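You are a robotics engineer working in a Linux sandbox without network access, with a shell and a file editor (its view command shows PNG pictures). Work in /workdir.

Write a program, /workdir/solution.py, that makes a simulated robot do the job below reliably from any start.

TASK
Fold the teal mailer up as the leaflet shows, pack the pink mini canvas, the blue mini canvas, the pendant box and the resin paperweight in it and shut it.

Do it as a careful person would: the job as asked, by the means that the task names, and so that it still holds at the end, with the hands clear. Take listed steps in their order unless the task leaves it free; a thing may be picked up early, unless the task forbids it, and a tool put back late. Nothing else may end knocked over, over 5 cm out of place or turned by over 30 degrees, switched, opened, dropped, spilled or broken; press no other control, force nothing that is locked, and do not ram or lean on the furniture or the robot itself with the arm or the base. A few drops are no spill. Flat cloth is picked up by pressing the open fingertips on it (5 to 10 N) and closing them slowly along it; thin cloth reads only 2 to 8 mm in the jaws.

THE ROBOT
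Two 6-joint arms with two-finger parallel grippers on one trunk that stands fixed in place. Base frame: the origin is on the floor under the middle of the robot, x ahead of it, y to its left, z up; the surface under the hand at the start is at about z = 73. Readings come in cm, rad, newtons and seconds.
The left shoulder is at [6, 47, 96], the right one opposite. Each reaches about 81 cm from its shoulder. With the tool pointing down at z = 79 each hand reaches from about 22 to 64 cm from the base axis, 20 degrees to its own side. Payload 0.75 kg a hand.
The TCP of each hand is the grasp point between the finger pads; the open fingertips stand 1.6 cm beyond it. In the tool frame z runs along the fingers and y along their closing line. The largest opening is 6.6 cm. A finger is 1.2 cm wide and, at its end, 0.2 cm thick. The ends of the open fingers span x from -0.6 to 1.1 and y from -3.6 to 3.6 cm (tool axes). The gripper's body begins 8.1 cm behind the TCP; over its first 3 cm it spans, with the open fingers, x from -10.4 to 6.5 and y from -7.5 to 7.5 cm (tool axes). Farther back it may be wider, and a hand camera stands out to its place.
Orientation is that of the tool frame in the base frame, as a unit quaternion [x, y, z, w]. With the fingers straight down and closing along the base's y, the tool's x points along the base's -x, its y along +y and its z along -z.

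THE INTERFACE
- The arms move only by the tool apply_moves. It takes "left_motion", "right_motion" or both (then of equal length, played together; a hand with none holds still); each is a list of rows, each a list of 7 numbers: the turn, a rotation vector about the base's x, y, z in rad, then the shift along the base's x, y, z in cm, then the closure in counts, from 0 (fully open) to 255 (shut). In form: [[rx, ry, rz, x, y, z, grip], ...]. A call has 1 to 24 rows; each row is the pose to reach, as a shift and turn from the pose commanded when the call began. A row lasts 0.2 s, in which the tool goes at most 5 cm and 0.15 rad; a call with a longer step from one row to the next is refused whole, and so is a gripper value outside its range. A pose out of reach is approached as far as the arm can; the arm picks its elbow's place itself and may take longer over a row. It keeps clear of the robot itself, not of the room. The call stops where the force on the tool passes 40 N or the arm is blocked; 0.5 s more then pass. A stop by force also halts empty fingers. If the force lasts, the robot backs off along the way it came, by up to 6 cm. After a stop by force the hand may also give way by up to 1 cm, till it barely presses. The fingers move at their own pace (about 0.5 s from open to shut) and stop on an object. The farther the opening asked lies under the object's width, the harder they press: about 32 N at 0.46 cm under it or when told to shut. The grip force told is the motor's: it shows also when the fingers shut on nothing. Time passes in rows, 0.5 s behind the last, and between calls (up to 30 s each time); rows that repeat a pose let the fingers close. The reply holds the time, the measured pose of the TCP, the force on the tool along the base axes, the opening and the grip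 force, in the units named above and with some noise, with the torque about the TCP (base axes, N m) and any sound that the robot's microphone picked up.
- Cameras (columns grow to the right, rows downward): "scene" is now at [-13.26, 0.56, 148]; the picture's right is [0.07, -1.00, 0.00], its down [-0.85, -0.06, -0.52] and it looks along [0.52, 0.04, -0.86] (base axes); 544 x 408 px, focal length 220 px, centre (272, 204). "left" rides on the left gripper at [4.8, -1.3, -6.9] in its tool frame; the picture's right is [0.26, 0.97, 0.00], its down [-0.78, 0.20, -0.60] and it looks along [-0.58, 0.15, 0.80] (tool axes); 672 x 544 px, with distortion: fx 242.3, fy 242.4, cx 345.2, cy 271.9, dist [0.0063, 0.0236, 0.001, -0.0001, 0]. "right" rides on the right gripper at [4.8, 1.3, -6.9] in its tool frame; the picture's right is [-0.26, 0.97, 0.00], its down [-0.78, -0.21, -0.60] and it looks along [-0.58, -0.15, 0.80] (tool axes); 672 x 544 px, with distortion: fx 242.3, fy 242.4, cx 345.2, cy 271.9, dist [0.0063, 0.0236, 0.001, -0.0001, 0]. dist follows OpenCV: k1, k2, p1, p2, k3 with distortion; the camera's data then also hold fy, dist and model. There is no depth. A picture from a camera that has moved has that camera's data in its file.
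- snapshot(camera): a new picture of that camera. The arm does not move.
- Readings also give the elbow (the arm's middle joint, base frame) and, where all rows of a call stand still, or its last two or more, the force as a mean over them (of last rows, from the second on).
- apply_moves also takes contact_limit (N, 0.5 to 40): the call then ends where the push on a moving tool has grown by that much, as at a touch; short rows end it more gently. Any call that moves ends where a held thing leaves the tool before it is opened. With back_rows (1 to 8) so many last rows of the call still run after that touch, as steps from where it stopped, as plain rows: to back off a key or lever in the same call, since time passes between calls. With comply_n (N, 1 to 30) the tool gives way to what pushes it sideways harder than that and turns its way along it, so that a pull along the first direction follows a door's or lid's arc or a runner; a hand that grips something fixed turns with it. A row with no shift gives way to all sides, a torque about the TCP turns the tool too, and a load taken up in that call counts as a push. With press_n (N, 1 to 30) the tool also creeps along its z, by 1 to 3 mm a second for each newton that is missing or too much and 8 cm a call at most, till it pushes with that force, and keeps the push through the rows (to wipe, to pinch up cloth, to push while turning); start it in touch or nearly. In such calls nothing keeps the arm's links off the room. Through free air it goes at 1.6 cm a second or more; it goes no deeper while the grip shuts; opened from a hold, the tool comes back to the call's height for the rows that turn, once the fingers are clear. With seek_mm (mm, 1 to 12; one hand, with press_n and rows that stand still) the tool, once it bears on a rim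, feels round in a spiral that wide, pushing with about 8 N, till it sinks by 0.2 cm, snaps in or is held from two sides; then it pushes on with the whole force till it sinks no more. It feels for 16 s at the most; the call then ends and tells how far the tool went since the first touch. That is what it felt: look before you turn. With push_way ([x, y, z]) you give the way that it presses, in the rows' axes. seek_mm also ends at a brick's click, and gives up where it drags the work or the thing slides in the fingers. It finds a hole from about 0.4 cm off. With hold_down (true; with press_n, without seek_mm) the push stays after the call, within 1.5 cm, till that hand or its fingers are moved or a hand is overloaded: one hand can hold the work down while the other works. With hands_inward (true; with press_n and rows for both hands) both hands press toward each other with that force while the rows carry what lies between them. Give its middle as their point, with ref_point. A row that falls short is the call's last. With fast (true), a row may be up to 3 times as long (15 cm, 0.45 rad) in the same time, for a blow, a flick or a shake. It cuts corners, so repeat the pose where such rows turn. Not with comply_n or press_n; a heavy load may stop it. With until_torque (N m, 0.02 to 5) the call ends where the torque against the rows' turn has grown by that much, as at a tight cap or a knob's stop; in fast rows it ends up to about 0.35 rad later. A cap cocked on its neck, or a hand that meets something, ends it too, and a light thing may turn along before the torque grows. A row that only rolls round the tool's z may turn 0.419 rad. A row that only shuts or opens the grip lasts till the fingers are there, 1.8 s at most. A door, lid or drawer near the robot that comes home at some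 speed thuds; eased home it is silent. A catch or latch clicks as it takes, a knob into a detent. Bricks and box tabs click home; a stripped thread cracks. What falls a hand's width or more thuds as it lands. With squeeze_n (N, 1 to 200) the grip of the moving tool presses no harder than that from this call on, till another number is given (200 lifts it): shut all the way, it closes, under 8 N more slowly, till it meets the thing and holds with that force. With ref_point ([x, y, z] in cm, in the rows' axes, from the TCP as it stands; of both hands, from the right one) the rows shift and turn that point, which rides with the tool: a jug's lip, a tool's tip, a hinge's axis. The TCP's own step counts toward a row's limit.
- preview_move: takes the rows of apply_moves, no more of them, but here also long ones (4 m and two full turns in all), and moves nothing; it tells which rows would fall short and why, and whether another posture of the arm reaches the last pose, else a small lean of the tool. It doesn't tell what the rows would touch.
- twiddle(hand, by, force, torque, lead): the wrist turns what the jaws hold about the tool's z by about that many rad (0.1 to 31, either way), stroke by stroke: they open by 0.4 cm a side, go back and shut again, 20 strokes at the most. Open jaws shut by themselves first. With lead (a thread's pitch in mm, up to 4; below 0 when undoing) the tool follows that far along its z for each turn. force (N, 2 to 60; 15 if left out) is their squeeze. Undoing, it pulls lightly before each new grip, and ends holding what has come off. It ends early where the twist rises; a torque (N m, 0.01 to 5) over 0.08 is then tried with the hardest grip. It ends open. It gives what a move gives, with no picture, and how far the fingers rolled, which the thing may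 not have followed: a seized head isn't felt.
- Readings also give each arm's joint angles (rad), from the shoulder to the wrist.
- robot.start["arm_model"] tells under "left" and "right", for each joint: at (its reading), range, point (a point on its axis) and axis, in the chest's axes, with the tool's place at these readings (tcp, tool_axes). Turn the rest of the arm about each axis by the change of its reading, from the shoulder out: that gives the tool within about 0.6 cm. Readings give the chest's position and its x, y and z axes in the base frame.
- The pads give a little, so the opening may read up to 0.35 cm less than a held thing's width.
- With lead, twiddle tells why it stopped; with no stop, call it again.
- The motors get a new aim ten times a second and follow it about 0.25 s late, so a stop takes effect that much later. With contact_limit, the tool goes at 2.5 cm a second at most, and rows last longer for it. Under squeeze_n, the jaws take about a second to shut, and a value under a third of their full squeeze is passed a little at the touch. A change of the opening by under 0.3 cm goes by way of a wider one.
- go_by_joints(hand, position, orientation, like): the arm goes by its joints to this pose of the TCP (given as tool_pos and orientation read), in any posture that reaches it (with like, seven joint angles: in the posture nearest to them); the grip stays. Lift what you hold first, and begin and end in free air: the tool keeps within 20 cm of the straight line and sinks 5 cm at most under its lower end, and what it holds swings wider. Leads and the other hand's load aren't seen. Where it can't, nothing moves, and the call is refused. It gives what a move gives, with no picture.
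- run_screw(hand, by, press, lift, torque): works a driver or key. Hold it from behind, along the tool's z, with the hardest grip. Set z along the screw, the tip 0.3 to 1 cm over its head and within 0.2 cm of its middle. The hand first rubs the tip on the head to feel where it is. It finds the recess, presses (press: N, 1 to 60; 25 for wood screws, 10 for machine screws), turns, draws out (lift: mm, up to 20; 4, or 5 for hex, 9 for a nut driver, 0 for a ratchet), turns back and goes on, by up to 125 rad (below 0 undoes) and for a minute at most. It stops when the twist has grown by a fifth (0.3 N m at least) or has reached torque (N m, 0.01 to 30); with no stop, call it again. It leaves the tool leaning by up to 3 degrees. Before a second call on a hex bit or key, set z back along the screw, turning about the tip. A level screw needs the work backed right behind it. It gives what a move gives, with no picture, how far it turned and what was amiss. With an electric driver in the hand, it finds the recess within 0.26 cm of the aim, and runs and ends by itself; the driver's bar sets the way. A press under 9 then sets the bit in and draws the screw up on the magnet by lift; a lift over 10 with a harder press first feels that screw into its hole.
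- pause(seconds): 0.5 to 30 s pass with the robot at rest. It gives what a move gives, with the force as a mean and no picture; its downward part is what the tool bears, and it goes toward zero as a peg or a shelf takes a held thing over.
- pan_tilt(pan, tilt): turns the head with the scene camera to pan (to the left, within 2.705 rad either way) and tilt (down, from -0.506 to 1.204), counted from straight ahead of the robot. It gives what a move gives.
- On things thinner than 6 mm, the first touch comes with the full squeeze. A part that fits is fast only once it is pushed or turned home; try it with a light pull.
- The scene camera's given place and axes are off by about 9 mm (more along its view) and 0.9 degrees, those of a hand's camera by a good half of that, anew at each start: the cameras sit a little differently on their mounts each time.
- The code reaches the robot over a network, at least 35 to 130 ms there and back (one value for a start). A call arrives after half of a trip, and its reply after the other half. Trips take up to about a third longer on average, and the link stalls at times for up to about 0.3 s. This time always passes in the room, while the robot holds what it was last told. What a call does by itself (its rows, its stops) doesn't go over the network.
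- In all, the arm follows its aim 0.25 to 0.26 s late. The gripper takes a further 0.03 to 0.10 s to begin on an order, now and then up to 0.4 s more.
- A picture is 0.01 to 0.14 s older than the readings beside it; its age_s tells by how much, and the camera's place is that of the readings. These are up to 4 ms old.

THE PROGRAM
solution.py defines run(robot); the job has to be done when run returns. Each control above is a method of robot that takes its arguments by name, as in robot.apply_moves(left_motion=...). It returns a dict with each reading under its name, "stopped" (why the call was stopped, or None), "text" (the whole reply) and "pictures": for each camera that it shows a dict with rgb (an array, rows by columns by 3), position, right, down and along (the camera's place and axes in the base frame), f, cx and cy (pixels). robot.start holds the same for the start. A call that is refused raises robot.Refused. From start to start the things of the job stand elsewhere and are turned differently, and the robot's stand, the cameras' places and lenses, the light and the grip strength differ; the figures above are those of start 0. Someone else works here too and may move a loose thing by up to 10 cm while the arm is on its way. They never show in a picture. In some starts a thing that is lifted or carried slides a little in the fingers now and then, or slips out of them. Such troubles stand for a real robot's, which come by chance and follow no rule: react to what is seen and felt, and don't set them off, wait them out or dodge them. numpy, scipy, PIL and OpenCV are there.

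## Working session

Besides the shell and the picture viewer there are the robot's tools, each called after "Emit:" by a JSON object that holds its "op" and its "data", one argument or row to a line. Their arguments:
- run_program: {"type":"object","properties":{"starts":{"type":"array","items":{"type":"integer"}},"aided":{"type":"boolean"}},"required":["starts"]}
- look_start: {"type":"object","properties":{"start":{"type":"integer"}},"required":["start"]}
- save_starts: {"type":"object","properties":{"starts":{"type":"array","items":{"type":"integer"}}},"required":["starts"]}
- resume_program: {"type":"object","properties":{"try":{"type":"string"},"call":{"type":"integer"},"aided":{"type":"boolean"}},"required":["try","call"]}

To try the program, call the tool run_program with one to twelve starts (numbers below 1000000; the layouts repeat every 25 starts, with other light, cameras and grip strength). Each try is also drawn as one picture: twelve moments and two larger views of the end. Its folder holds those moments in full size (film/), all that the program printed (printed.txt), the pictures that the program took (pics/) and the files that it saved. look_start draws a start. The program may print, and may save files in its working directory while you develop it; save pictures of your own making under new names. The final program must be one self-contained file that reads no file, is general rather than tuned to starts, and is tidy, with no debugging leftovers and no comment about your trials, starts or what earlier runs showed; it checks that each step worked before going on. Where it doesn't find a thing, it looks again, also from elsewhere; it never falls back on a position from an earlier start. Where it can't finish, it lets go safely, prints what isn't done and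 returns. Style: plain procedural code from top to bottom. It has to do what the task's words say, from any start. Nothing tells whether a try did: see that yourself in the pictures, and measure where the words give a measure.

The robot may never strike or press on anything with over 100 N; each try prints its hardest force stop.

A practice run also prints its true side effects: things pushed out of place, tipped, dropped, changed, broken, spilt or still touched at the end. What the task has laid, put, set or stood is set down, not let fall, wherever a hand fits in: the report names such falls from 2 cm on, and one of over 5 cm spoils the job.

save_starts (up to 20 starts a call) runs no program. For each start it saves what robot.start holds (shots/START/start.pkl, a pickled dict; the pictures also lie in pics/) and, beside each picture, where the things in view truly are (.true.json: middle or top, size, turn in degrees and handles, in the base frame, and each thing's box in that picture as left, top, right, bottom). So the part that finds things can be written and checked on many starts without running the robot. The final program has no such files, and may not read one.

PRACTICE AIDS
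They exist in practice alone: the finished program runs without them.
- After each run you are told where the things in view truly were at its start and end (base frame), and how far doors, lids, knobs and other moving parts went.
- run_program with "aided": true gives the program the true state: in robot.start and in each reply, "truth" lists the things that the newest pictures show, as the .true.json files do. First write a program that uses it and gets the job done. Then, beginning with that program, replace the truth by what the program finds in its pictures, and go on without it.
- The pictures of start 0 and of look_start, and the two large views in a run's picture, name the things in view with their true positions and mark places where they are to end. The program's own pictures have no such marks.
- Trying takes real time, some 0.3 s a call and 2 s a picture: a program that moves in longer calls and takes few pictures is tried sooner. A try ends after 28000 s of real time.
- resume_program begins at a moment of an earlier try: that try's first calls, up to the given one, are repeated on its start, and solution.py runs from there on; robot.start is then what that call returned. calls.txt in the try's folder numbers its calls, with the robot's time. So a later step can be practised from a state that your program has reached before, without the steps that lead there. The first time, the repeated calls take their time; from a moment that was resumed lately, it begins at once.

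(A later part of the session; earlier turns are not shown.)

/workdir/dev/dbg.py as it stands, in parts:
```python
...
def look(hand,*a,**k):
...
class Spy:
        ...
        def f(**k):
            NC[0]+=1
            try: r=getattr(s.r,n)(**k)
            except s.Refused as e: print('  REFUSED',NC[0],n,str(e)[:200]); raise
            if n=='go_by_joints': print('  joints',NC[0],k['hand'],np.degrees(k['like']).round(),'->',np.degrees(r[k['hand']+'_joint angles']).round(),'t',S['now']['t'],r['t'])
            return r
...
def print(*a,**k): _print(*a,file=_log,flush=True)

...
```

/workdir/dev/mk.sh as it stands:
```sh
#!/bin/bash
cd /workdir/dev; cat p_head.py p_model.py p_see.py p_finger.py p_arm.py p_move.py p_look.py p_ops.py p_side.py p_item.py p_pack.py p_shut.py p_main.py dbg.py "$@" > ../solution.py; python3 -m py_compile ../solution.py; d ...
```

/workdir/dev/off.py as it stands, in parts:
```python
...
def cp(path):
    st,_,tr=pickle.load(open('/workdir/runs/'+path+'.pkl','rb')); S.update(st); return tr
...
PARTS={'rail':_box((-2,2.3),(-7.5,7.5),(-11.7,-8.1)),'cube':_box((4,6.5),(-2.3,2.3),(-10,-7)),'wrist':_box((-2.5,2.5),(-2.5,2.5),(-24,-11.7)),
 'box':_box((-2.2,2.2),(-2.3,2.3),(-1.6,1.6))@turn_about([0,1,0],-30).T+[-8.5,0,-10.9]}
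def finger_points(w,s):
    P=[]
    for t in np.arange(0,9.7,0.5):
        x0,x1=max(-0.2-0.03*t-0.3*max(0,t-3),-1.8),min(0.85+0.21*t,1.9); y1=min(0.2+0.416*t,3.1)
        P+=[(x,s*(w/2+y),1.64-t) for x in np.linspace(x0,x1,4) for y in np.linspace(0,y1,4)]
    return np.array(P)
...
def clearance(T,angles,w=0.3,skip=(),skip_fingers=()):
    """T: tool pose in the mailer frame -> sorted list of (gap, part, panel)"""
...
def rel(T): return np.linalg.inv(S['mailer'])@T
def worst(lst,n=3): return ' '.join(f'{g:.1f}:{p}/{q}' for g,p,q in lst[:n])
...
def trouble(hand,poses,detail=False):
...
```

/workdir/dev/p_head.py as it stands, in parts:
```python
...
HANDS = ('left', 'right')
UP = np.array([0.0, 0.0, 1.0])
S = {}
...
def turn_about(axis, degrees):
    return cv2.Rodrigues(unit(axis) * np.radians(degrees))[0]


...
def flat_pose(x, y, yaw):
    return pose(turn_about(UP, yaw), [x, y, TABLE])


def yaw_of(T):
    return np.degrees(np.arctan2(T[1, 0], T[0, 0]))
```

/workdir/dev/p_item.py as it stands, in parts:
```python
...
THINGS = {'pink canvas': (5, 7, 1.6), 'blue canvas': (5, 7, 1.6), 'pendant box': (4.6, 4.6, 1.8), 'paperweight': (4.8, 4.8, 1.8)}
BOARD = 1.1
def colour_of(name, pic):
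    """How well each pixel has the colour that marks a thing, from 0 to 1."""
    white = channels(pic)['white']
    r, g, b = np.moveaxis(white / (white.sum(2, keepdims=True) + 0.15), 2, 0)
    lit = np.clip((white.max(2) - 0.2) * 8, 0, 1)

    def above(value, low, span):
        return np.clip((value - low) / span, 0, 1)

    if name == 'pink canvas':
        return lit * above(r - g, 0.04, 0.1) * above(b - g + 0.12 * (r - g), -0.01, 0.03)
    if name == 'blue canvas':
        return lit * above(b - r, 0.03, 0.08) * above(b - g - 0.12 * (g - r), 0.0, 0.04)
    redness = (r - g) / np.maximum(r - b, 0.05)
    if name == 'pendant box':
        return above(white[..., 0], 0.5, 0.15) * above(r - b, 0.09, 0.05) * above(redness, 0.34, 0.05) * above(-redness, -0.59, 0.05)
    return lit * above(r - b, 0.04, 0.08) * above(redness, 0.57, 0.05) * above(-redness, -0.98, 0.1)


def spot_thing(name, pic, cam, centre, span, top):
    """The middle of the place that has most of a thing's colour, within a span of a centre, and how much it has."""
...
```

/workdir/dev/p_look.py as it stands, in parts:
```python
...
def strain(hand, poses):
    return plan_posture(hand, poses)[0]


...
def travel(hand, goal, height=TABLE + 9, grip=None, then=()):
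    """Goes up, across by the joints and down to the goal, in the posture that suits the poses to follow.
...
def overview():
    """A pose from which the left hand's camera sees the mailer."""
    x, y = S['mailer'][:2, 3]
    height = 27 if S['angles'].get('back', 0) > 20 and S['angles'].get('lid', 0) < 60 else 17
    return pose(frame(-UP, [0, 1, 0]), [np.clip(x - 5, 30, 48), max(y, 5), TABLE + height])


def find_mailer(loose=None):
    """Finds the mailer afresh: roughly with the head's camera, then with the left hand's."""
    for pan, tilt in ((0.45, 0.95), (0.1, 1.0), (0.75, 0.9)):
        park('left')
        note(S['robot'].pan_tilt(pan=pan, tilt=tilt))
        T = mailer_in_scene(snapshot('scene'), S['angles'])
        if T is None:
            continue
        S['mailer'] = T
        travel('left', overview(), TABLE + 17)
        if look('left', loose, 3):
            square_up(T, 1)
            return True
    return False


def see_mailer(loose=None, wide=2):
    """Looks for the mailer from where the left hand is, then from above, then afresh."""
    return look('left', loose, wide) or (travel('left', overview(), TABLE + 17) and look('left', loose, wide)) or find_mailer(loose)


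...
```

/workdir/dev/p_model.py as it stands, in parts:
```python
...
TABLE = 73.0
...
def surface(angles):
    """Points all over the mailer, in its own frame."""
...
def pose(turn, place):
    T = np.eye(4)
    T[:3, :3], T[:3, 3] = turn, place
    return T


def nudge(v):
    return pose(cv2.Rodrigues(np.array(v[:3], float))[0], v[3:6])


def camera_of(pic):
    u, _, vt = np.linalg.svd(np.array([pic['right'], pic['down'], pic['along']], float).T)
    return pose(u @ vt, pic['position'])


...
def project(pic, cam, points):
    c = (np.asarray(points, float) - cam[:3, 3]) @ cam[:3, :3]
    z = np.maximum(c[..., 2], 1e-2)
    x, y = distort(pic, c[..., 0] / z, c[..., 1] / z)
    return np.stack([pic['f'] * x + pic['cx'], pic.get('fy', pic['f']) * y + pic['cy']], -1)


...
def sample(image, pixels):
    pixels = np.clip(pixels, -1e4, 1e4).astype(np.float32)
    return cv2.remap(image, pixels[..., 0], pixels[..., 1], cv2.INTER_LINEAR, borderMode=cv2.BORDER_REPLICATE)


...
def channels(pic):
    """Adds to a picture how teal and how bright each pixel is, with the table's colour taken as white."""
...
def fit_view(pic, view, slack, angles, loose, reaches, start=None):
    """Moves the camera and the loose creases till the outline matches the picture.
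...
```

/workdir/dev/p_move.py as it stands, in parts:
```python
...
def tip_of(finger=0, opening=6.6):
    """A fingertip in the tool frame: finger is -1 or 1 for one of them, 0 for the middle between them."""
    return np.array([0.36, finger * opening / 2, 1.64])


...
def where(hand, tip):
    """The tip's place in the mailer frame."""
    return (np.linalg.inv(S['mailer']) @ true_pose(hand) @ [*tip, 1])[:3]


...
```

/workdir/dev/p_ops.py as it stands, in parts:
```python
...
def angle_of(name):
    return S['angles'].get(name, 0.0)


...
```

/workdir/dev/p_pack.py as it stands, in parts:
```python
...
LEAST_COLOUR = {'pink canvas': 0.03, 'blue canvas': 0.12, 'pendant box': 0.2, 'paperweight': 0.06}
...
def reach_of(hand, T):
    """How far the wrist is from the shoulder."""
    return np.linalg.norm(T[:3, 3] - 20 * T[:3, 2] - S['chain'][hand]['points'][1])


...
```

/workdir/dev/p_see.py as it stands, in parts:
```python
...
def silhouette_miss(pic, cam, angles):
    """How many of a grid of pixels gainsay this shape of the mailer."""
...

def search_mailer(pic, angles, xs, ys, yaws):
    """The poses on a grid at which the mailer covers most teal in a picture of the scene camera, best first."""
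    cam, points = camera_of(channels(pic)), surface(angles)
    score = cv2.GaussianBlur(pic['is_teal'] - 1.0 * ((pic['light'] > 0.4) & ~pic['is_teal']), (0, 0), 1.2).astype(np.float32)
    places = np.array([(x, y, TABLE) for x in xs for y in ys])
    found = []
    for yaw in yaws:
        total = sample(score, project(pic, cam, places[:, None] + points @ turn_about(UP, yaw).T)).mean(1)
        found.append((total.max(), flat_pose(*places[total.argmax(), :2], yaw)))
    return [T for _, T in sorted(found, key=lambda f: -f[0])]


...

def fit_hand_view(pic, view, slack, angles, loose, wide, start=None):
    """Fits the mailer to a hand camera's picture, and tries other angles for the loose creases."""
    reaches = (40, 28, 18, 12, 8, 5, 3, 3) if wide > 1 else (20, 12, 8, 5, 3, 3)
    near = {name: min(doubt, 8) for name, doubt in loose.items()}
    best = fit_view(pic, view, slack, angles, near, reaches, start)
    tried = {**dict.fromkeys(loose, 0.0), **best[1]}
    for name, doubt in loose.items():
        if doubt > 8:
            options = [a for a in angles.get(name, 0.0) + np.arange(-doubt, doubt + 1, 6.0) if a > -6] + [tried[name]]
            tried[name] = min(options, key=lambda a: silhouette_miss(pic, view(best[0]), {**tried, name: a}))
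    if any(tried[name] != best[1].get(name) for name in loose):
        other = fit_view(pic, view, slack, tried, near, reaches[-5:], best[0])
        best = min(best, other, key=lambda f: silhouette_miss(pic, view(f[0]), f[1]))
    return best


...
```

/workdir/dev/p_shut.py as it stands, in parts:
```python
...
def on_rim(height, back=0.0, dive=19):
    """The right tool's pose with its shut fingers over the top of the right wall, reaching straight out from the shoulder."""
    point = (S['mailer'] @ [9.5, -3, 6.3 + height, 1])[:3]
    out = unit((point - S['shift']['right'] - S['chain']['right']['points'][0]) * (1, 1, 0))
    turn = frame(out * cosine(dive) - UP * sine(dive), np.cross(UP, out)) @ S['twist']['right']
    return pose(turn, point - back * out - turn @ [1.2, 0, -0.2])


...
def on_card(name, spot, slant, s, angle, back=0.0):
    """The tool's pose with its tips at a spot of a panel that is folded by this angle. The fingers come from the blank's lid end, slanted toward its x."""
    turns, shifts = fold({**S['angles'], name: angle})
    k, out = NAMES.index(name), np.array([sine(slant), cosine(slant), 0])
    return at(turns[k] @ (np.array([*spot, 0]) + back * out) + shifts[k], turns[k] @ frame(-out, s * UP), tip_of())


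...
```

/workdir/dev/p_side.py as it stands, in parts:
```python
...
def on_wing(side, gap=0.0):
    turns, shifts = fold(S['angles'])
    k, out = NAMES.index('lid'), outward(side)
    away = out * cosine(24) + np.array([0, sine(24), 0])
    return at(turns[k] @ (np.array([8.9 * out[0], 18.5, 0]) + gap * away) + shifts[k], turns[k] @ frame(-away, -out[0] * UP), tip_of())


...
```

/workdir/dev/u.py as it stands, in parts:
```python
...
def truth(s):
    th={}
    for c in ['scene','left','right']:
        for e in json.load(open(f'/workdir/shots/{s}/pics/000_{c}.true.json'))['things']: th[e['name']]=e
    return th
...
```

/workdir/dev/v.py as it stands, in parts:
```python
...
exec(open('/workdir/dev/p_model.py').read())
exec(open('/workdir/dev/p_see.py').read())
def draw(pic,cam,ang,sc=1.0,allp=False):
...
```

```bash
cd /workdir/dev; cat > t_wing.py <<'E'
exec(open('/workdir/dev/off.py').read())
cp('085_start3/cp_fold_wing_R0')
for h in HANDS: S['twist'][h]=np.eye(3); S['shift'][h]=np.zeros(3)
print(np.degrees(S['chain']['left']['range']).round())
def way(name,spot,s,slant,peak,rest,start=0):
    return [on_card(name, spot, slant, s, start, 6)] + [on_card(name, spot, slant, s, a) for a in np.linspace(start, peak, 5)]
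def back(name,spot,s,slant): return [on_card(name, spot, slant, s, 100,7)]
S['angles'].update(back=86,lid=0)
print('R')
for x,y,yaw in [(41,27,92),(44,28,94),(38,27,92),(41,24,92),(41,27,84),(41,27,76),(41,27,100),(39,25,84),(39,25,76),(39,27,68),(42,25,76)]:
    S['mailer']=flat_pose(x,y,yaw); o=[]
    for slant in (60,45,75):
        for s in (1,-1):
            w=way('wingR',(11.4,18.6),s,slant,147,100); b,q=trouble('left',w,True)
            if b<4: o.append(f"sl{slant} s{s} {b:.1f} j5max{np.abs(q[:,4]).max():.0f} j4max{np.abs(q[:,3]).max():.0f} j6max{np.abs(q[:,5]).max():.0f} ret{strain('left',w+back('wingR',(11.4,18.6),s,slant)):.1f}")
    print((x,y,yaw),f"hold {strain('right',[on_wing('L',9),on_wing('L')]):.1f} reach {reach_of('right',on_wing('L')):.0f}",' | '.join(o))
print('L')
for x,y,yaw in [(43,25,-88),(41,23,-88),(45,27,-88),(43,25,-96),(43,25,-80)]:
    S['mailer']=flat_pose(x,y,yaw); o=[]
    for s in (1,-1):
        for peak in (147,157):
            w=way('wingL',(-11.4,18.6),s,-60,peak,100); b,q=trouble('left',w,True)
            if b<4: o.append(f"pk{peak} s{s} {b:.1f} j5 {np.abs(q[:,4]).max():.0f} j4 {np.abs(q[:,3]).max():.0f} j6 {np.abs(q[:,5]).max():.0f}")
    print((x,y,yaw),f"pin {strain('right',[on_rim(4,6),on_rim(0)]):.1f} reach {reach_of('right',on_rim(0)):.0f}",' | '.join(o))
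E
python3 t_wing.py
```

```text
[[-175.  175.]
 [-104.   70.]
 [   2.  178.]
 [-175.  175.]
 [-105.  126.]
 [-175.  175.]]
R
(41, 27, 92) hold 0.2 reach 53 sl60 s-1 0.1 j5max115 j4max62 j6max27 ret3.6 | sl45 s-1 0.1 j5max100 j4max55 j6max41 ret0.1 | sl75 s-1 3.0 j5max126 j4max65 j6max23 ret9.1
(44, 28, 94) hold 0.2 reach 56 sl60 s-1 0.5 j5max120 j4max63 j6max30 ret6.5 | sl45 s-1 0.1 j5max104 j4max55 j6max43 ret0.4
(38, 27, 92) hold 0.2 reach 52 sl60 s-1 0.1 j5max111 j4max61 j6max24 ret1.0 | sl45 s-1 0.1 j5max96 j4max55 j6max39 ret0.1 | sl75 s-1 1.0 j5max124 j4max63 j6max20 ret6.4
(41, 24, 92) hold 0.2 reach 51 sl60 s-1 0.3 j5max118 j4max67 j6max28 ret4.7 | sl45 s-1 0.1 j5max102 j4max59 j6max44 ret0.1
(41, 27, 84) hold 0.2 reach 52 sl60 s-1 0.2 j5max117 j4max55 j6max29 ret5.9 | sl45 s-1 0.1 j5max101 j4max49 j6max40 ret0.2 | sl75 s-1 3.8 j5max126 j4max59 j6max24 ret9.2
(41, 27, 76) hold 0.2 reach 52 sl60 s-1 0.4 j5max118 j4max50 j6max30 ret7.5 | sl45 s-1 0.1 j5max102 j4max44 j6max38 ret0.3
(41, 27, 100) hold 0.2 reach 55 sl60 s-1 0.1 j5max114 j4max70 j6max27 ret1.3 | sl45 s-1 0.2 j5max100 j4max62 j6max44 ret0.2 | sl75 s-1 2.4 j5max126 j4max73 j6max23 ret8.2
(39, 25, 84) hold 0.2 reach 50 sl60 s-1 0.1 j5max115 j4max58 j6max27 ret3.8 | sl45 s-1 0.1 j5max100 j4max51 j6max40 ret0.1 | sl75 s-1 2.8 j5max126 j4max61 j6max23 ret7.0
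(39, 25, 76) hold 0.2 reach 50 sl60 s-1 0.2 j5max116 j4max52 j6max29 ret5.7 | sl45 s-1 0.1 j5max101 j4max46 j6max38 ret0.1 | sl75 s-1 3.5 j5max126 j4max56 j6max23 ret7.2
(39, 27, 68) hold 0.2 reach 52 sl60 s-1 0.3 j5max117 j4max45 j6max29 ret5.3 | sl45 s-1 0.1 j5max101 j4max39 j6max35 ret0.1
(42, 25, 76) hold 0.2 reach 51 sl60 s-1 0.7 j5max122 j4max52 j6max32 ret8.8 | sl45 s-1 0.1 j5max105 j4max45 j6max40 ret0.7
L
(43, 25, -88) pin 0.4 reach 54 pk147 s-1 0.4 j5 85 j4 124 j6 55 | pk157 s-1 0.4 j5 89 j4 128 j6 55
(41, 23, -88) pin 0.2 reach 51 pk147 s-1 0.4 j5 82 j4 126 j6 53 | pk157 s-1 0.4 j5 91 j4 130 j6 53
(45, 27, -88) pin 1.0 reach 56 pk147 s-1 0.4 j5 88 j4 125 j6 57 | pk157 s-1 0.4 j5 88 j4 127 j6 57
(43, 25, -96) pin 0.4 reach 53 pk147 s-1 0.4 j5 92 j4 127 j6 58 | pk157 s-1 0.4 j5 92 j4 127 j6 58
(43, 25, -80) pin 0.5 reach 54 pk147 s-1 0.4 j5 86 j4 128 j6 52 | pk157 s-1 0.5 j5 95 j4 132 j6 52
```

```bash
cd /workdir; ls runs | grep -E "08[0-3]"; for d in runs/083*; do grep -E "^[0-9]+ .* F\[" $d/log.txt | cut -c1-200 | tail -22; ls $d/pics | grep left.png | tail -22 | tr '\n' ' '; done
```

```text
080_start14
081_start14
082_start14
083_start14
643 cupped F[3. 1. 9.] e[-0.1 -0.1  0.2][-1. -0.  0.] w4.52 | [43.0, 35.3, 73.1] y-24 t0 back=84.1 front=87.7 lid=9.3 tuck=99.3 wingL=83.7 wingR=86.0
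647 entry F[-3. -0.  6.] e[-0.3  0.1  0.1][ 1.  1. -1.] w4.72 | [42.6, 36.3, 73.1] y-24 t0 back=91.3 front=87.7 lid=67.0 tuck=106.6 wingL=88.3
650 in F[-12.   8.  20.] e[-0.2  0.2  1. ][ 1.  1. -2.] w4.69 | [42.7, 36.6, 73.2] y-23 t0 back=91.3 front=86.3 lid=71.0 tuck=99.8 wingL=88.4
653 leaned F[10. -5. -1.] e[-0.3  0.2  0.5][ 1. -0. -1.] w6.60 | [42.7, 36.6, 73.2] y-23 t0 back=91.3 front=85.0 lid=76.6 tuck=97.3 wingL=88.6
656 94 F[-2.  0. 14.] e[-0.4  0.2  0.5][ 0. -0. -1.] w6.60 | [42.4, 35.5, 73.1] y-22 t0 back=91.3 front=85.0 lid=91.0 tuck=88.4 wingL=88.9 wingR=89.0
659 100 F[-19.   9.  27.] e[0.  0.1 1.2][ 0. -1. -0.] w6.60 | [42.6, 35.5, 73.1] y-22 t0 back=91.3 front=85.0 lid=91.0 tuck=88.4 wingL=88.9 wingR=89.0
662 waited F[-10.   4.  27.] e[0.2 0.1 1.2][ 1. -1. -0.] w6.60 | [42.6, 35.5, 73.1] y-22 t0 back=91.3 front=85.1 lid=91.0 tuck=88.4 wingL=88.9 wingR=89.0
666 off F[-1.  1. -8.] e[ 0. -0.  0.][0. 0. 0.] w6.60 | [42.7, 35.4, 73.1] y-22 t0 back=91.3 front=85.1 lid=91.0 tuck=88.5 wingL=88.9 wingR=89.0
669 later F[ 3. -2. -5.] e[ 0.2 -0.1  0.5][-0. -1. -0.] w6.60 | [42.7, 35.4, 73.1] y-22 t0 back=91.3 front=85.1 lid=91.0 tuck=88.5 wingL=88.9 wingR=89.0
701_left.png 703_left.png 707_left.png 711_left.png 714_left.png 717_left.png 720_left.png 723_left.png 726_left.png 730_left.png 733_left.png 738_left.png 739_left.png 
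```

```bash
cd /workdir/dev; cat > t_wing2.py <<'E'
exec(open('/workdir/dev/off.py').read())
cp('085_start3/cp_fold_wing_R0')
for h in HANDS: S['twist'][h]=np.eye(3); S['shift'][h]=np.zeros(3)
S['angles'].update(back=86,lid=0); S['mailer']=flat_pose(41,27,92)
R=rel(on_wing('L')); RP=np.vstack([*PARTS.values(),finger_points(0.3,1),finger_points(0.3,-1)])@R[:3,:3].T+R[:3,3]
from scipy.spatial import cKDTree
tree=cKDTree(RP)
for slant in (40,45,52,60):
    for a in (100,125,147):
        T=rel(on_card('wingR',(11.4,18.6),slant,-1,a)); LP=np.vstack([*PARTS.values()])@T[:3,:3].T+T[:3,3]
        print(slant,a,worst(clearance(T,{**S['angles'],'wingR':a},0.3,skip_fingers=('wingR',)),4),'right hand',tree.query(LP)[0].min().round(1))
for slant in (-60,):
    for a in (142,157):
        T=rel(on_card('wingL',(-11.4,18.6),slant,-1,a))
        print(slant,a,worst(clearance(T,{**S['angles'],'wingL':a,'wingR':85},0.3,skip_fingers=('wingL',)),4))
E
python3 t_wing2.py; python3 - <<'E'
from PIL import Image
W=Image.new('RGB',(1344,1088))
for i,n in enumerate((703,707,711,714)): W.paste(Image.open(f'/workdir/runs/083_start14/pics/{n}_left.png'),(i%2*672,i//2*544))
W.save('/workdir/dev/m.png')
E
```

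```text
40 100 2.1:f-/lid 2.2:f+/lid 2.3:box/front 2.3:wrist/front right hand 13.2
40 125 1.6:f-/lid 1.7:cube/tuck 1.7:rail/tuck 1.9:f+/lid right hand 8.6
40 147 0.0:rail/tuck 0.4:cube/tuck 0.4:f-/tuck 0.5:f-/lid right hand 7.0
45 100 2.1:f-/lid 2.2:f+/lid 2.3:rail/front 2.3:wrist/front right hand 13.2
45 125 1.6:f-/lid 1.9:f+/lid 2.3:box/front 2.3:rail/front right hand 8.2
45 147 0.0:rail/tuck 0.6:f-/lid 0.6:f-/tuck 0.6:rail/lid right hand 6.2
52 100 2.2:f-/lid 2.3:f+/lid 2.3:rail/front 2.3:wrist/front right hand 13.1
52 125 1.6:f-/lid 1.9:f+/lid 2.3:box/front 2.3:rail/front right hand 7.7
52 147 0.0:rail/lid 0.0:rail/tuck 0.9:f-/lid 1.0:f-/tuck right hand 5.1
60 100 2.2:f-/lid 2.3:f+/lid 2.3:rail/front 2.3:wrist/front right hand 13.1
60 125 1.7:f-/lid 2.0:f+/lid 2.3:box/front 2.3:rail/front right hand 7.3
60 147 0.0:rail/lid 0.0:rail/tuck 0.9:f-/lid 1.3:f+/lid right hand 3.7
-60 142 0.1:rail/tuck 0.9:rail/lid 1.1:f-/lid 1.5:f+/lid
-60 157 0.0:f-/lid 0.0:f-/tuck 0.0:rail/lid 0.0:rail/tuck
```

View /workdir/dev/m.png

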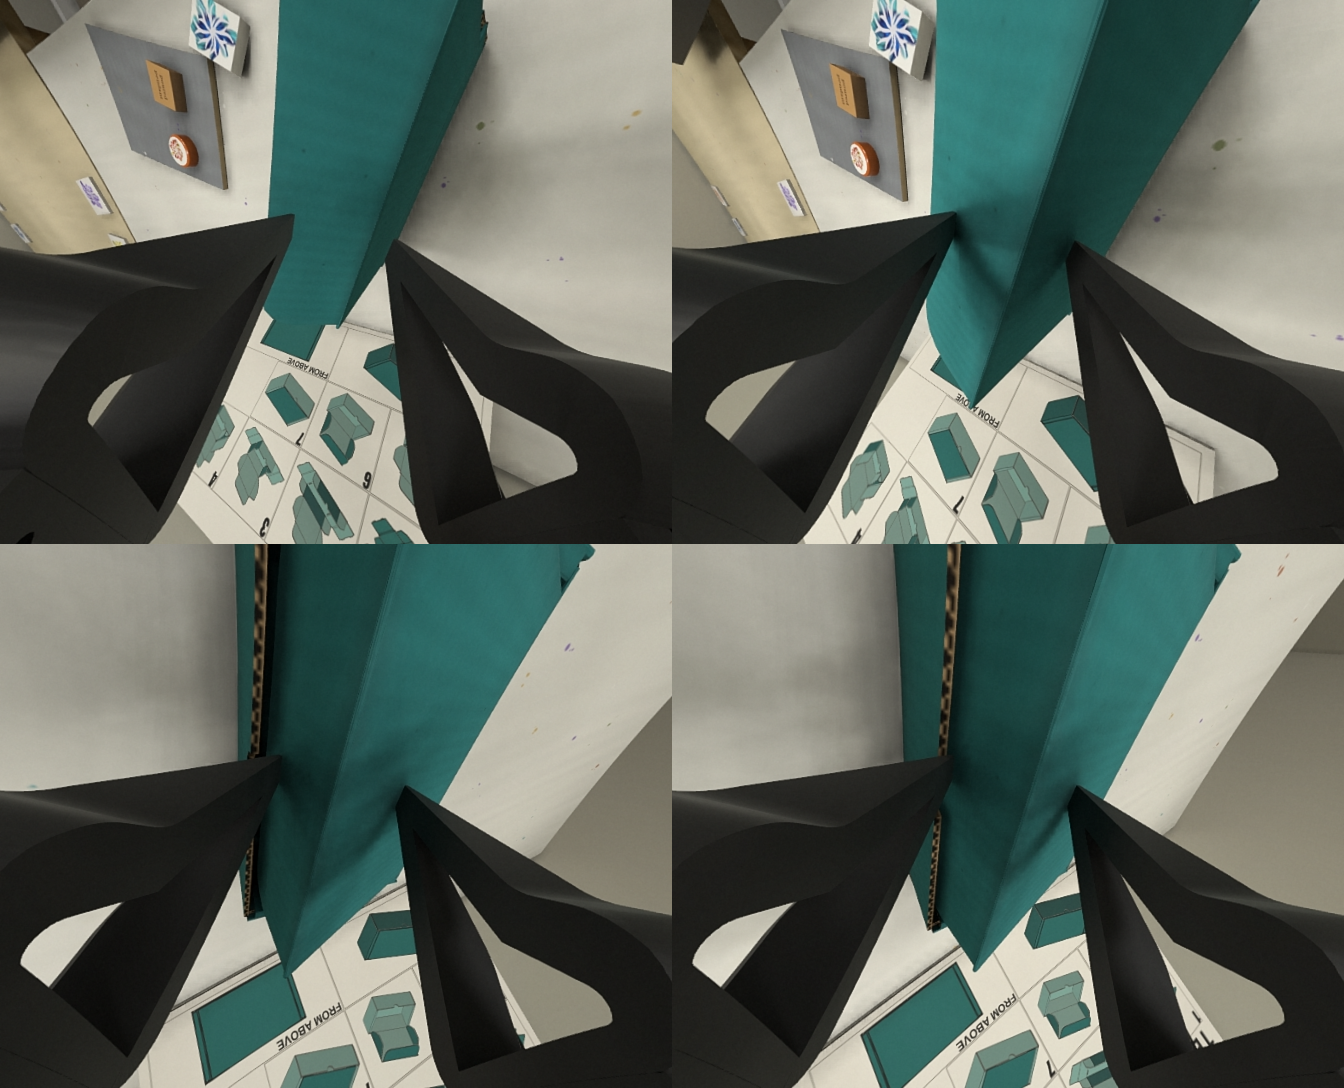

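```bash
cd /workdir/dev; ls ../runs/082_start14/*.pkl | grep -v look; sed -n '/^def outline_in/,/^def fit_view/p' p_model.py | head -70; cat > t_mid.py <<'E'
exec(open('/workdir/dev/off.py').read())
import json,time
from PIL import Image
def load(p):
    d=json.load(open(p[:-4]+'.json')); d['rgb']=np.array(Image.open(p).convert('RGB')); return d
cp('082_start14/cp_poised')
base=dict(S['angles']); M0=S['mailer']; US=S['usual']['left'].copy()
st=pickle.load(open('/workdir/shots/14/start.pkl','rb'))
T0=pose(Rot.from_quat(st['left_orientation']).as_matrix(),st['left_tool_pos']); given=np.linalg.inv(T0)@camera_of(st['pictures']['left'])
rng=np.random.default_rng(1)
for n,lid,tuck in ((711,67,106.6),(707,9.3,99.3)):
    pic=load(f'/workdir/runs/083_start14/pics/{n}_left.png'); T=camera_of(pic)@np.linalg.inv(given)
    snapshot=lambda h:pic; read_pose=lambda h:T; joints=lambda h:np.zeros(6)
    for k in range(8):
        d=rng.normal(size=3)*[0.02,0.8,1.2]*(k>0)
        S['mailer']=M0@nudge([0,0,*d,0]); S['usual']['left']=US@cv2.Rodrigues(rng.normal(size=3)*0.025*(k>0))[0]; S['looked']={'left':np.ones(6)}
        S['angles']={**base,'back':91 if lid>30 else 84,'lid':lid+rng.normal()*5,'tuck':tuck+rng.normal()*12}; a0=dict(S['angles']); t=time.time()
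        ok=look('left',{'lid':12,'tuck':24},1); f=S['fit']
        print(n,ok,f[3],f[4],'from',round(a0['lid']),round(a0['tuck']),'->',round(f[2]['lid']),round(f[2]['tuck']),'tip',where('left',tip_of()),round(time.time()-t,1))
E
python3 t_mid.py
```

```text
../runs/082_start14/cp_cup0.pkl
../runs/082_start14/cp_cup1.pkl
../runs/082_start14/cp_cup2.pkl
../runs/082_start14/cp_cup3.pkl
../runs/082_start14/cp_cup4.pkl
../runs/082_start14/cp_cup5.pkl
../runs/082_start14/cp_off.pkl
../runs/082_start14/cp_poised.pkl
../runs/082_start14/cp_pressed.pkl
../runs/082_start14/cp_stationT.pkl
../runs/082_start14/cp_tuck.pkl
../runs/082_start14/cp_wingL.pkl
def outline_in(pic, cam, angles):
    """The edge points that lie on the mailer's outline in this picture, clear of the dark fingers, with their pixels and outward normals."""
    shape = fold(angles)
    points, along, face = rim_points(shape, cam[:3, 3], RIM)
    uv = project(pic, cam, points)
    step = project(pic, cam, points + 0.05 * along) - uv
    scale = np.linalg.norm(step, axis=1) + 1e-9
    normal = np.c_[-step[:, 1], step[:, 0]] / scale[:, None] * (face * RIM[:, 5])[:, None]
    keep = in_picture(pic, uv, 6) & ((points - cam[:3, 3]) @ cam[:3, 2] > 1) & (scale > 0.03)
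    for off, want in ((-1.5, RIM[:, 0]), (2.0, -1), (4.0, -1)):
        keep &= cast(shape, cam[:3, 3], rays_of(pic, cam, uv + off * normal)) == want
    keep &= sample(pic['bright'], np.array([uv + off * normal for off in (3, 6, 10)])).max(0) > 0.3
    return RIM[keep], uv[keep], normal[keep]


def find_edges(pic, uv, normal, reach):
    """Along each normal, the nearest step from teal to something pale. Gives its offset and whether there is one."""
    offs = np.arange(-reach - 7, reach + 8.0)
    line = uv[:, None] + offs[None, :, None] * normal[:, None]
    teal, light = sample(pic['teal'], line), sample(pic['light'], line)
    inside = sample(pic['is_teal'].astype(np.float32), line) > 0.5
    drop = np.zeros_like(teal)
    drop[:, 1:-1] = teal[:, :-2] - teal[:, 2:]
    mid = np.arange(7, len(offs) - 7)
    pale = np.max([light[:, mid + i] - np.maximum(teal[:, mid + i], 0) for i in (2, 4, 7)], 0)
    good = ((drop[:, mid] >= drop[:, mid - 1]) & (drop[:, mid] > drop[:, mid + 1]) & (drop[:, mid] > 0.2 * teal[:, mid - 3])
            & inside[:, mid - 3] & (teal[:, mid + 3] < 0.45 * teal[:, mid - 3]) & (pale > 0.33) & in_picture(pic, line[:, mid], 3))
    best = mid[np.argmin(np.where(good, np.abs(offs[mid]), 1e3), 1)]
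    rows = np.arange(len(uv))
    a, b, c = (drop[rows, best + i] for i in (-1, 0, 1))
    return offs[best] + np.clip(0.5 * (a - c) / np.minimum(a - 2 * b + c, -1e-6), -0.5, 0.5), good.any(1)


def fit_view(pic, view, slack, angles, loose, reaches, start=None):
711 True 89 112 from 64 114 -> 66 106 tip [-0.95 -3.14  8.  ] 0.3
711 True 86 104 from 65 114 -> 64 107 tip [-0.2  -2.93  8.11] 0.2
711 True 88 115 from 73 119 -> 67 106 tip [-1.04 -3.18  7.97] 0.2
711 True 87 111 from 78 93 -> 66 106 tip [-0.79 -3.13  8.  ] 0.2
711 True 86 115 from 68 108 -> 67 106 tip [-1.1  -3.18  7.98] 0.2
711 True 88 111 from 67 101 -> 67 105 tip [-0.95 -3.19  7.96] 0.2
711 True 89 115 from 71 94 -> 67 105 tip [-1.05 -3.24  7.92] 0.2
711 True 85 104 from 62 93 -> 64 106 tip [-0.19 -2.96  8.09] 1.7
707 True 75 103 from 15 96 -> 10 104 tip [ 0.51  4.34 14.83] 0.3
707 True 94 122 from 9 94 -> 10 104 tip [ 0.47  4.36 14.84] 0.2
707 True 78 101 from 6 99 -> 10 103 tip [ 0.57  4.32 14.9 ] 0.2
707 True 76 101 from 15 72 -> 9 103 tip [ 0.51  4.37 14.93] 0.2
707 True 90 123 from 9 107 -> 8 104 tip [ 0.04  4.69 14.91] 0.1
707 True 76 100 from 6 101 -> 10 103 tip [ 0.59  4.2  14.87] 0.1
707 True 76 100 from 4 107 -> 9 104 tip [ 0.48  4.45 14.81] 0.1
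707 True 76 96 from 3 106 -> 8 104 tip [ 0.84  4.59 14.85] 1.3
```

```bash
cd /workdir/dev; mkdir -p old85 && cp p_*.py dbg.py old85/ && python3 - <<'E'
import re
def sub(f,a,b,n=1):
    s=open(f).read(); assert s.count(a)>=1,(f,a[:60]); assert n==0 or s.count(a)==n,(f,a[:60],s.count(a)); open(f,'w').write(s.replace(a,b))
# --- finding the mailer
s=open('p_see.py').read()
a=s.index('def search_mailer'); b=s.index('def fit_hand_view')
s=s[:a]+'''def search_mailer(pic, angles, yaws):
    """For each yaw, the place at which the mailer covers most teal in a picture of the head's camera; the likeliest first."""
    cam, points = camera_of(channels(pic)), surface(angles)
    score = cv2.GaussianBlur(pic['is_teal'] - 1.0 * ((pic['light'] > 0.4) & ~pic['is_teal']), (0, 0), 1.2).astype(np.float32)
    places = np.array([(x, y, TABLE) for x in np.arange(20, 64, 1.5) for y in np.arange(-14, 60, 1.5)])
    found = []
    for yaw in yaws:
        total = sample(score, project(pic, cam, places[:, None] + points @ turn_about(UP, yaw).T)).mean(1)
        found.append(flat_pose(*places[total.argmax(), :2], yaw))
    return sorted(found, key=lambda T: silhouette_miss(pic, np.linalg.inv(T) @ cam, angles))


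def level(T):
    return flat_pose(T[0, 3], T[1, 3], yaw_of(T))


def mailer_in_scene(pic, angles, yaws):
    """The mailer's pose in a picture of the head's camera, or None."""
    fits = []
    for T in search_mailer(pic, angles, yaws)[:5]:
        cam = np.linalg.inv(T) @ camera_of(pic)
        w, _, matched, total = fit_view(pic, lambda w: nudge(w) @ cam, [0.004, 0.004, 0.1, 2, 2, 0.6], angles, {}, (6, 4, 3, 3))
        fits.append((matched, total, level(T @ np.linalg.inv(nudge(w)))))
    matched, total, T = max(fits, key=lambda f: f[0])
    return T if matched > 0.3 * total and matched > 40 else None


'''+s[b:]
open('p_see.py','w').write(s)
sub('p_look.py','''    """Finds the mailer afresh: roughly with the head's camera, then with the left hand's."""
''','''    """Finds the mailer afresh: roughly with the head's camera, then with the left hand's. A box looks alike from both ends, so it is taken not to have turned round."""
    yaws = yaw_of(S['mailer']) + np.arange(-108, 109, 6) if angle_of('outerL') > 80 else np.arange(-180, 180, 6)
''')
sub('p_look.py',"mailer_in_scene(snapshot('scene'), S['angles'])","mailer_in_scene(snapshot('scene'), S['angles'], yaws)")
sub('p_look.py','''def see_mailer(loose=None, wide=2):
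    """Looks for the mailer from where the left hand is, then from above, then afresh."""
    return look('left', loose, wide) or (travel('left', overview(), TABLE + 17) and look('left', loose, wide)) or find_mailer(loose)
''','''def see_mailer(loose=None, wide=2):
    """Looks for the mailer from where the left hand is, then from above, then afresh."""
    return look('left', loose, wide) or (travel('left', overview(), TABLE + 17) and look('left', loose, wide)) or find_mailer(loose)
''')
# --- colours
sub('p_item.py',"return lit * above(r - g, 0.04, 0.1) * above(b - g + 0.12 * (r - g), -0.01, 0.03)","return lit * above(r - g, 0.04, 0.1) * above(b - g + 0.12 * (r - g), -0.01, 0.03) * above(r - b, 0.0, 0.03)")
sub('p_item.py',"return lit * above(b - r, 0.03, 0.08) * above(b - g - 0.12 * (g - r), 0.0, 0.04)","return lit * above(b - r, 0.03, 0.08) * above(b - g - 0.12 * (g - r), 0.0, 0.04) * above(g - r, -0.005, 0.02)")
E
cat > t_col.py <<'E'
exec(open('/workdir/dev/off.py').read())
import json,glob,sys
from PIL import Image
def load(p):
    d=json.load(open(p[:-4]+'.json')); d['rgb']=np.array(Image.open(p).convert('RGB')); return d
N={'pink canvas':'pink mini canvas','blue canvas':'blue mini canvas','paperweight':'resin paperweight','pendant box':'pendant box'}
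R={n:[] for n in THINGS}
def test(tag,pic,truth):
    for name in THINGS:
        if N[name] not in truth: continue
        t=np.array(truth[N[name]][:2]); cam=camera_of(pic); top=TABLE+THINGS[name][2]+BOARD/2
        spot,share=spot_thing(name,pic,cam,(45,4),(23,44),top)
        own=spot_thing(name,pic,cam,t,(9,9),top)
        co=spot_thing(name,pic,cam,(48,-46),(20,10),top)
        R[name].append((own[1],co[1] if np.linalg.norm(co[0][:2]-t)>7 else 0,np.linalg.norm(spot[:2]-t)))
        if np.linalg.norm(spot[:2]-t)>4.5 or share<LEAST_COLOUR[name]*1.3: print(tag,name,spot[:2],t,round(share,2),round(own[1],2))
for d in sorted(glob.glob('/workdir/shots/*')):
    tr=json.load(open(d+'/pics/000_scene.true.json')); tr=tr if isinstance(tr,list) else tr['things']
    test(d[-3:],load(d+'/pics/000_scene.png'),{e['name']:e.get('centre') for e in tr})
test('7',load('/workdir/runs/085_start7/pics/580_scene.png'),{'blue mini canvas':(43.5,-4),'pink mini canvas':(43.3,4.4)})
test('9',load('/workdir/runs/085_start9/pics/512_scene.png'),{'blue mini canvas':(44.6,-17.5)})
test('10',load('/workdir/runs/085_start10/pics/574_scene.png'),{'blue mini canvas':(42.8,-13.8)})
for n,r in R.items():
    r=np.array(r); print(n,len(r),'own min/med',r[:,0].min().round(2),np.median(r[:,0]).round(2),'other max',r[:,1].max().round(2),'err max',r[:,2].max().round(1))
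E
python3 t_col.py
```

```text
/13 blue canvas [ 68. -25.] [ 62.5 -23.1] 0.5 0.55
/16 pink canvas [44.   2.5] [44.8  2.5] 0.04 0.06
pink canvas 26 own min/med 0.04 0.17 other max 0.0 err max 4.5
blue canvas 28 own min/med 0.16 0.39 other max 0.25 err max 5.8
pendant box 25 own min/med 0.36 0.62 other max 0.0 err max 3.0
paperweight 25 own min/med 0.11 0.28 other max 0.0 err max 3.5
```

Emit:
{"op": "save_starts", "data": {
  "starts": [100,101,102,103,104,105,106,107,108,109,110,111,112,113,114,115,116,117,118,119]
}}

```text
shots/100: start.pkl, pics/000_scene.true.json, pics/000_right.true.json, pics/000_left.true.json
shots/101: start.pkl, pics/000_scene.true.json, pics/000_right.true.json, pics/000_left.true.json
shots/102: start.pkl, pics/000_scene.true.json, pics/000_right.true.json, pics/000_left.true.json
shots/103: start.pkl, pics/000_scene.true.json, pics/000_right.true.json, pics/000_left.true.json
shots/104: start.pkl, pics/000_scene.true.json, pics/000_right.true.json, pics/000_left.true.json
shots/105: start.pkl, pics/000_scene.true.json, pics/000_right.true.json, pics/000_left.true.json
shots/106: start.pkl, pics/000_scene.true.json, pics/000_right.true.json, pics/000_left.true.json
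shots/107: start.pkl, pics/000_scene.true.json, pics/000_right.true.json, pics/000_left.true.json
shots/108: start.pkl, pics/000_scene.true.json, pics/000_right.true.json, pics/000_left.true.json
shots/109: start.pkl, pics/000_scene.true.json, pics/000_right.true.json, pics/000_left.true.json
shots/110: start.pkl, pics/000_scene.true.json, pics/000_right.true.json, pics/000_left.true.json
shots/111: start.pkl, pics/000_scene.true.json, pics/000_right.true.json, pics/000_left.true.json
shots/112: start.pkl, pics/000_scene.true.json, pics/000_right.true.json, pics/000_left.true.json
shots/113: start.pkl, pics/000_scene.true.json, pics/000_right.true.json, pics/000_left.true.json
shots/114: start.pkl, pics/000_scene.true.json, pics/000_right.true.json, pics/000_left.true.json
shots/115: start.pkl, pics/000_scene.true.json, pics/000_right.true.json, pics/000_left.true.json
shots/116: start.pkl, pics/000_scene.true.json, pics/000_right.true.json, pics/000_left.true.json
shots/117: start.pkl, pics/000_scene.true.json, pics/000_right.true.json, pics/000_left.true.json
shots/118: start.pkl, pics/000_scene.true.json, pics/000_right.true.json, pics/000_left.true.json
shots/119: start.pkl, pics/000_scene.true.json, pics/000_right.true.json, pics/000_left.true.json
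```

```bash
cd /workdir/dev; sed -n '/^def channels/,/^def /p' p_model.py | head -24; cat > t_col2.py <<'E'
exec(open('/workdir/dev/off.py').read())
import json,glob,sys
from PIL import Image
def load(p):
    d=json.load(open(p[:-4]+'.json')); d['rgb']=np.array(Image.open(p).convert('RGB')); return d
for d in sorted(glob.glob('/workdir/shots/*'),key=lambda d:int(d.split('/')[-1])):
    tr=json.load(open(d+'/pics/000_scene.true.json')); tr=tr if isinstance(tr,list) else tr['things']; tr={e['name']:e for e in tr}
    pic=load(d+'/pics/000_scene.png'); W=channels(pic)['white']; cam=camera_of(pic); o=[]
    t=tr['blue mini canvas']['centre'][:2]
    for tag,c,span in (('blue',t,(6,6)),('co',(45,-50),(22,14))):
        sp,sc=spot_thing('blue canvas',pic,cam,c,span,75)
        g=np.stack(np.broadcast_arrays(sp[0]+np.arange(-3,3.1,.3)[:,None],sp[1]+np.arange(-3,3.1,.3),75.),-1)
        px=sample(W,project(pic,cam,g)).reshape(-1,3); px=px/(px.sum(1,keepdims=True)+0.15); m=px[:,2]-px[:,0]>0.05
        if m.sum()>10: o.append(f"{tag} {sp[:2].round()} {sc:.2f} hue {np.percentile(((px[:,1]-px[:,0])/(px[:,2]-px[:,0]))[m],[20,50,80])}")
    print(d[-3:],*o)
E
python3 t_col2.py
```

```text
def channels(pic):
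    """Adds to a picture how teal and how bright each pixel is, with the table's colour taken as white."""
    if 'teal' not in pic:
        rgb = cv2.GaussianBlur(pic['rgb'].astype(np.float32), (0, 0), 0.7)
        flat = rgb[::4, ::4].reshape(-1, 3)
        pale = flat[flat.min(1) > 0.6 * flat.max(1)]
        pale = pale[pale.sum(1) >= np.percentile(pale.sum(1), 75)] if len(pale) > 50 else flat
        pic['white'] = rgb / np.maximum(np.median(pale, 0), 60).astype(np.float32)
        pic['teal'] = (pic['white'][..., 1] + pic['white'][..., 2]) / 2 - pic['white'][..., 0]
        pic['light'], pic['bright'] = pic['white'].mean(2), pic['white'].max(2)
        pic['is_teal'] = (pic['teal'] > 0.05) & (pic['teal'] > 0.35 * pic['light'])
    return pic


# ---------------------------------------------------------------- fitting the mailer to a picture
def rim_points(shape, eye, rim):
s/0 blue [ 46. -19.] 0.42 hue [0.28 0.33 0.4 ] co [ 40. -36.] 0.25 hue [0.25 0.27 0.29]
s/1 blue [ 61. -19.] 0.24 hue [0.24 0.32 0.54] co [ 45. -57.] 0.00 hue [-0.38 -0.33 -0.28]
s/2 blue [ 40. -34.] 0.37 hue [0.32 0.45 0.53] co [ 38. -36.] 0.12 hue [0.29 0.42 0.53]
s/3 blue [ 52. -16.] 0.24 hue [0.2  0.34 0.55] co [ 55. -49.] 0.00 hue [-0.31 -0.27 -0.23]
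s/4 blue [ 28. -13.] 0.51 hue [0.3  0.42 0.58] co [ 38. -42.] 0.00 hue [-0.26 -0.2  -0.16]
s/5 blue [ 59. -12.] 0.40 hue [0.29 0.36 0.42] co [ 54. -46.] 0.04 hue [-0.07 -0.04  0.1 ]
s/6 blue [ 43. -18.] 0.20 hue [0.2  0.32 0.54] co [ 41. -56.] 0.00 hue [-0.36 -0.33 -0.31]
s/7 blue [44. -3.] 0.19 hue [0.16 0.25 0.56] co [ 44. -42.] 0.00 hue [-0.37 -0.34 -0.3 ]
s/8 blue [ 55. -19.] 0.40 hue [0.23 0.32 0.41] co [ 52. -51.] 0.00 hue [-0.23 -0.19 -0.15]
s/9 blue [ 44. -16.] 0.23 hue [0.22 0.31 0.53] co [ 42. -40.] 0.00 hue [-0.34 -0.3  -0.25]
/10 blue [ 44. -14.] 0.49 hue [0.29 0.39 0.55] co [ 39. -36.] 0.00 hue [-0.29 -0.24 -0.18]
/11 blue [ 39. -20.] 0.44 hue [0.21 0.29 0.36] co [ 42. -36.] 0.20 hue [0.19 0.21 0.23]
/12 blue [ 46. -14.] 0.19 hue [0.25 0.35 0.51] co [ 49. -46.] 0.01 hue [-0.19 -0.15 -0.12]
/13 blue [ 68. -25.] 0.45 hue [0.24 0.3  0.36] co [ 63. -36.] 0.11 hue [0.23 0.26 0.28]
/14 blue [38. -9.] 0.51 hue [0.29 0.39 0.52] co [ 50. -52.] 0.01 hue [-0.29 -0.22 -0.15]
/15 blue [47. -8.] 0.39 hue [0.27 0.34 0.41] co [ 43. -42.] 0.00 hue [-0.29 -0.22 -0.19]
/16 blue [44. -5.] 0.32 hue [0.22 0.31 0.4 ] co [ 36. -42.] 0.00 hue [-0.18 -0.16 -0.13]
/17 blue [ 46. -16.] 0.44 hue [0.26 0.38 0.55] co [ 46. -52.] 0.00 hue [-0.41 -0.33 -0.28]
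/18 blue [ 48. -19.] 0.36 hue [0.32 0.45 0.57] co [ 48. -42.] 0.00 hue [-0.31 -0.26 -0.21]
/19 blue [ 46. -18.] 0.26 hue [0.22 0.29 0.45] co [ 50. -40.] 0.00 hue [-0.26 -0.23 -0.19]
/20 blue [44. -9.] 0.54 hue [0.3  0.41 0.51] co [ 38. -44.] 0.02 hue [-0.2  -0.12 -0.04]
/21 blue [ 31. -19.] 0.27 hue [0.21 0.27 0.56] co [ 39. -46.] 0.00 hue [-0.33 -0.27 -0.22]
/22 blue [43. -9.] 0.37 hue [0.31 0.43 0.59] co [ 42. -42.] 0.00 hue [-0.27 -0.19 -0.13]
/23 blue [ 49. -18.] 0.43 hue [0.3  0.38 0.49] co [ 49. -36.] 0.01 hue [-0.17 -0.14 -0.1 ]
/24 blue [ 45. -30.] 0.39 hue [0.29 0.4  0.6 ] co [ 41. -53.] 0.00 hue [-0.37 -0.32 -0.28]
100 blue [ 44. -17.] 0.41 hue [0.32 0.42 0.49] co [ 49. -57.] 0.01 hue [-0.19 -0.15 -0.1 ]
101 blue [ 61. -17.] 0.15 hue [0.3  0.4  0.57] co [ 44. -52.] 0.01 hue [-0.15 -0.12 -0.09]
102 blue [ 42. -34.] 0.51 hue [0.31 0.43 0.58] co [ 39. -36.] 0.14 hue [0.31 0.48 0.59]
103 blue [ 52. -16.] 0.14 hue [0.2  0.29 0.51] co [ 50. -50.] 0.00 hue [-0.4  -0.37 -0.33]
104 blue [ 30. -14.] 0.48 hue [0.26 0.32 0.39] co [ 40. -42.] 0.12 hue [-0.09  0.08  0.25]
105 blue [54. -8.] 0.50 hue [0.33 0.43 0.51] co [ 50. -40.] 0.03 hue [-0.12 -0.05  0.06]
106 blue [ 48. -19.] 0.22 hue [0.2  0.27 0.52]
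107 blue [44. -3.] 0.30 hue [0.17 0.24 0.4 ] co [ 46. -42.] 0.00 hue [-0.32 -0.29 -0.26]
108 blue [ 55. -18.] 0.54 hue [0.24 0.31 0.38] co [ 32. -40.] 0.14 hue [0.27 0.28 0.29]
109 blue [ 46. -17.] 0.38 hue [0.3 0.4 0.5] co [ 44. -36.] 0.01 hue [-0.13 -0.09 -0.05]
110 blue [ 45. -13.] 0.40 hue [0.27 0.31 0.36] co [ 39. -36.] 0.13 hue [-0.1   0.05  0.21]
111 blue [ 40. -19.] 0.34 hue [0.28 0.39 0.59] co [ 44. -56.] 0.00 hue [-0.34 -0.3  -0.24]
112 blue [ 47. -14.] 0.32 hue [0.3  0.43 0.57] co [ 50. -46.] 0.01 hue [-0.17 -0.12 -0.07]
113 blue [ 64. -24.] 0.48 hue [0.25 0.29 0.37]
114 blue [ 37. -10.] 0.40 hue [0.23 0.31 0.51] co [ 45. -47.] 0.00 hue [-0.29 -0.24 -0.2 ]
115 blue [46. -9.] 0.49 hue [0.22 0.28 0.34] co [ 43. -40.] 0.04 hue [-0.11 -0.07  0.06]
116 blue [45. -4.] 0.32 hue [0.25 0.35 0.55] co [ 37. -44.] 0.00 hue [-0.29 -0.23 -0.18]
117 blue [ 45. -18.] 0.19 hue [0.19 0.26 0.45]
118 blue [ 50. -23.] 0.30 hue [0.3  0.36 0.49]
119 blue [ 44. -16.] 0.16 hue [0.18 0.26 0.54] co [ 48. -38.] 0.00 hue [-0.39 -0.33 -0.29]
```

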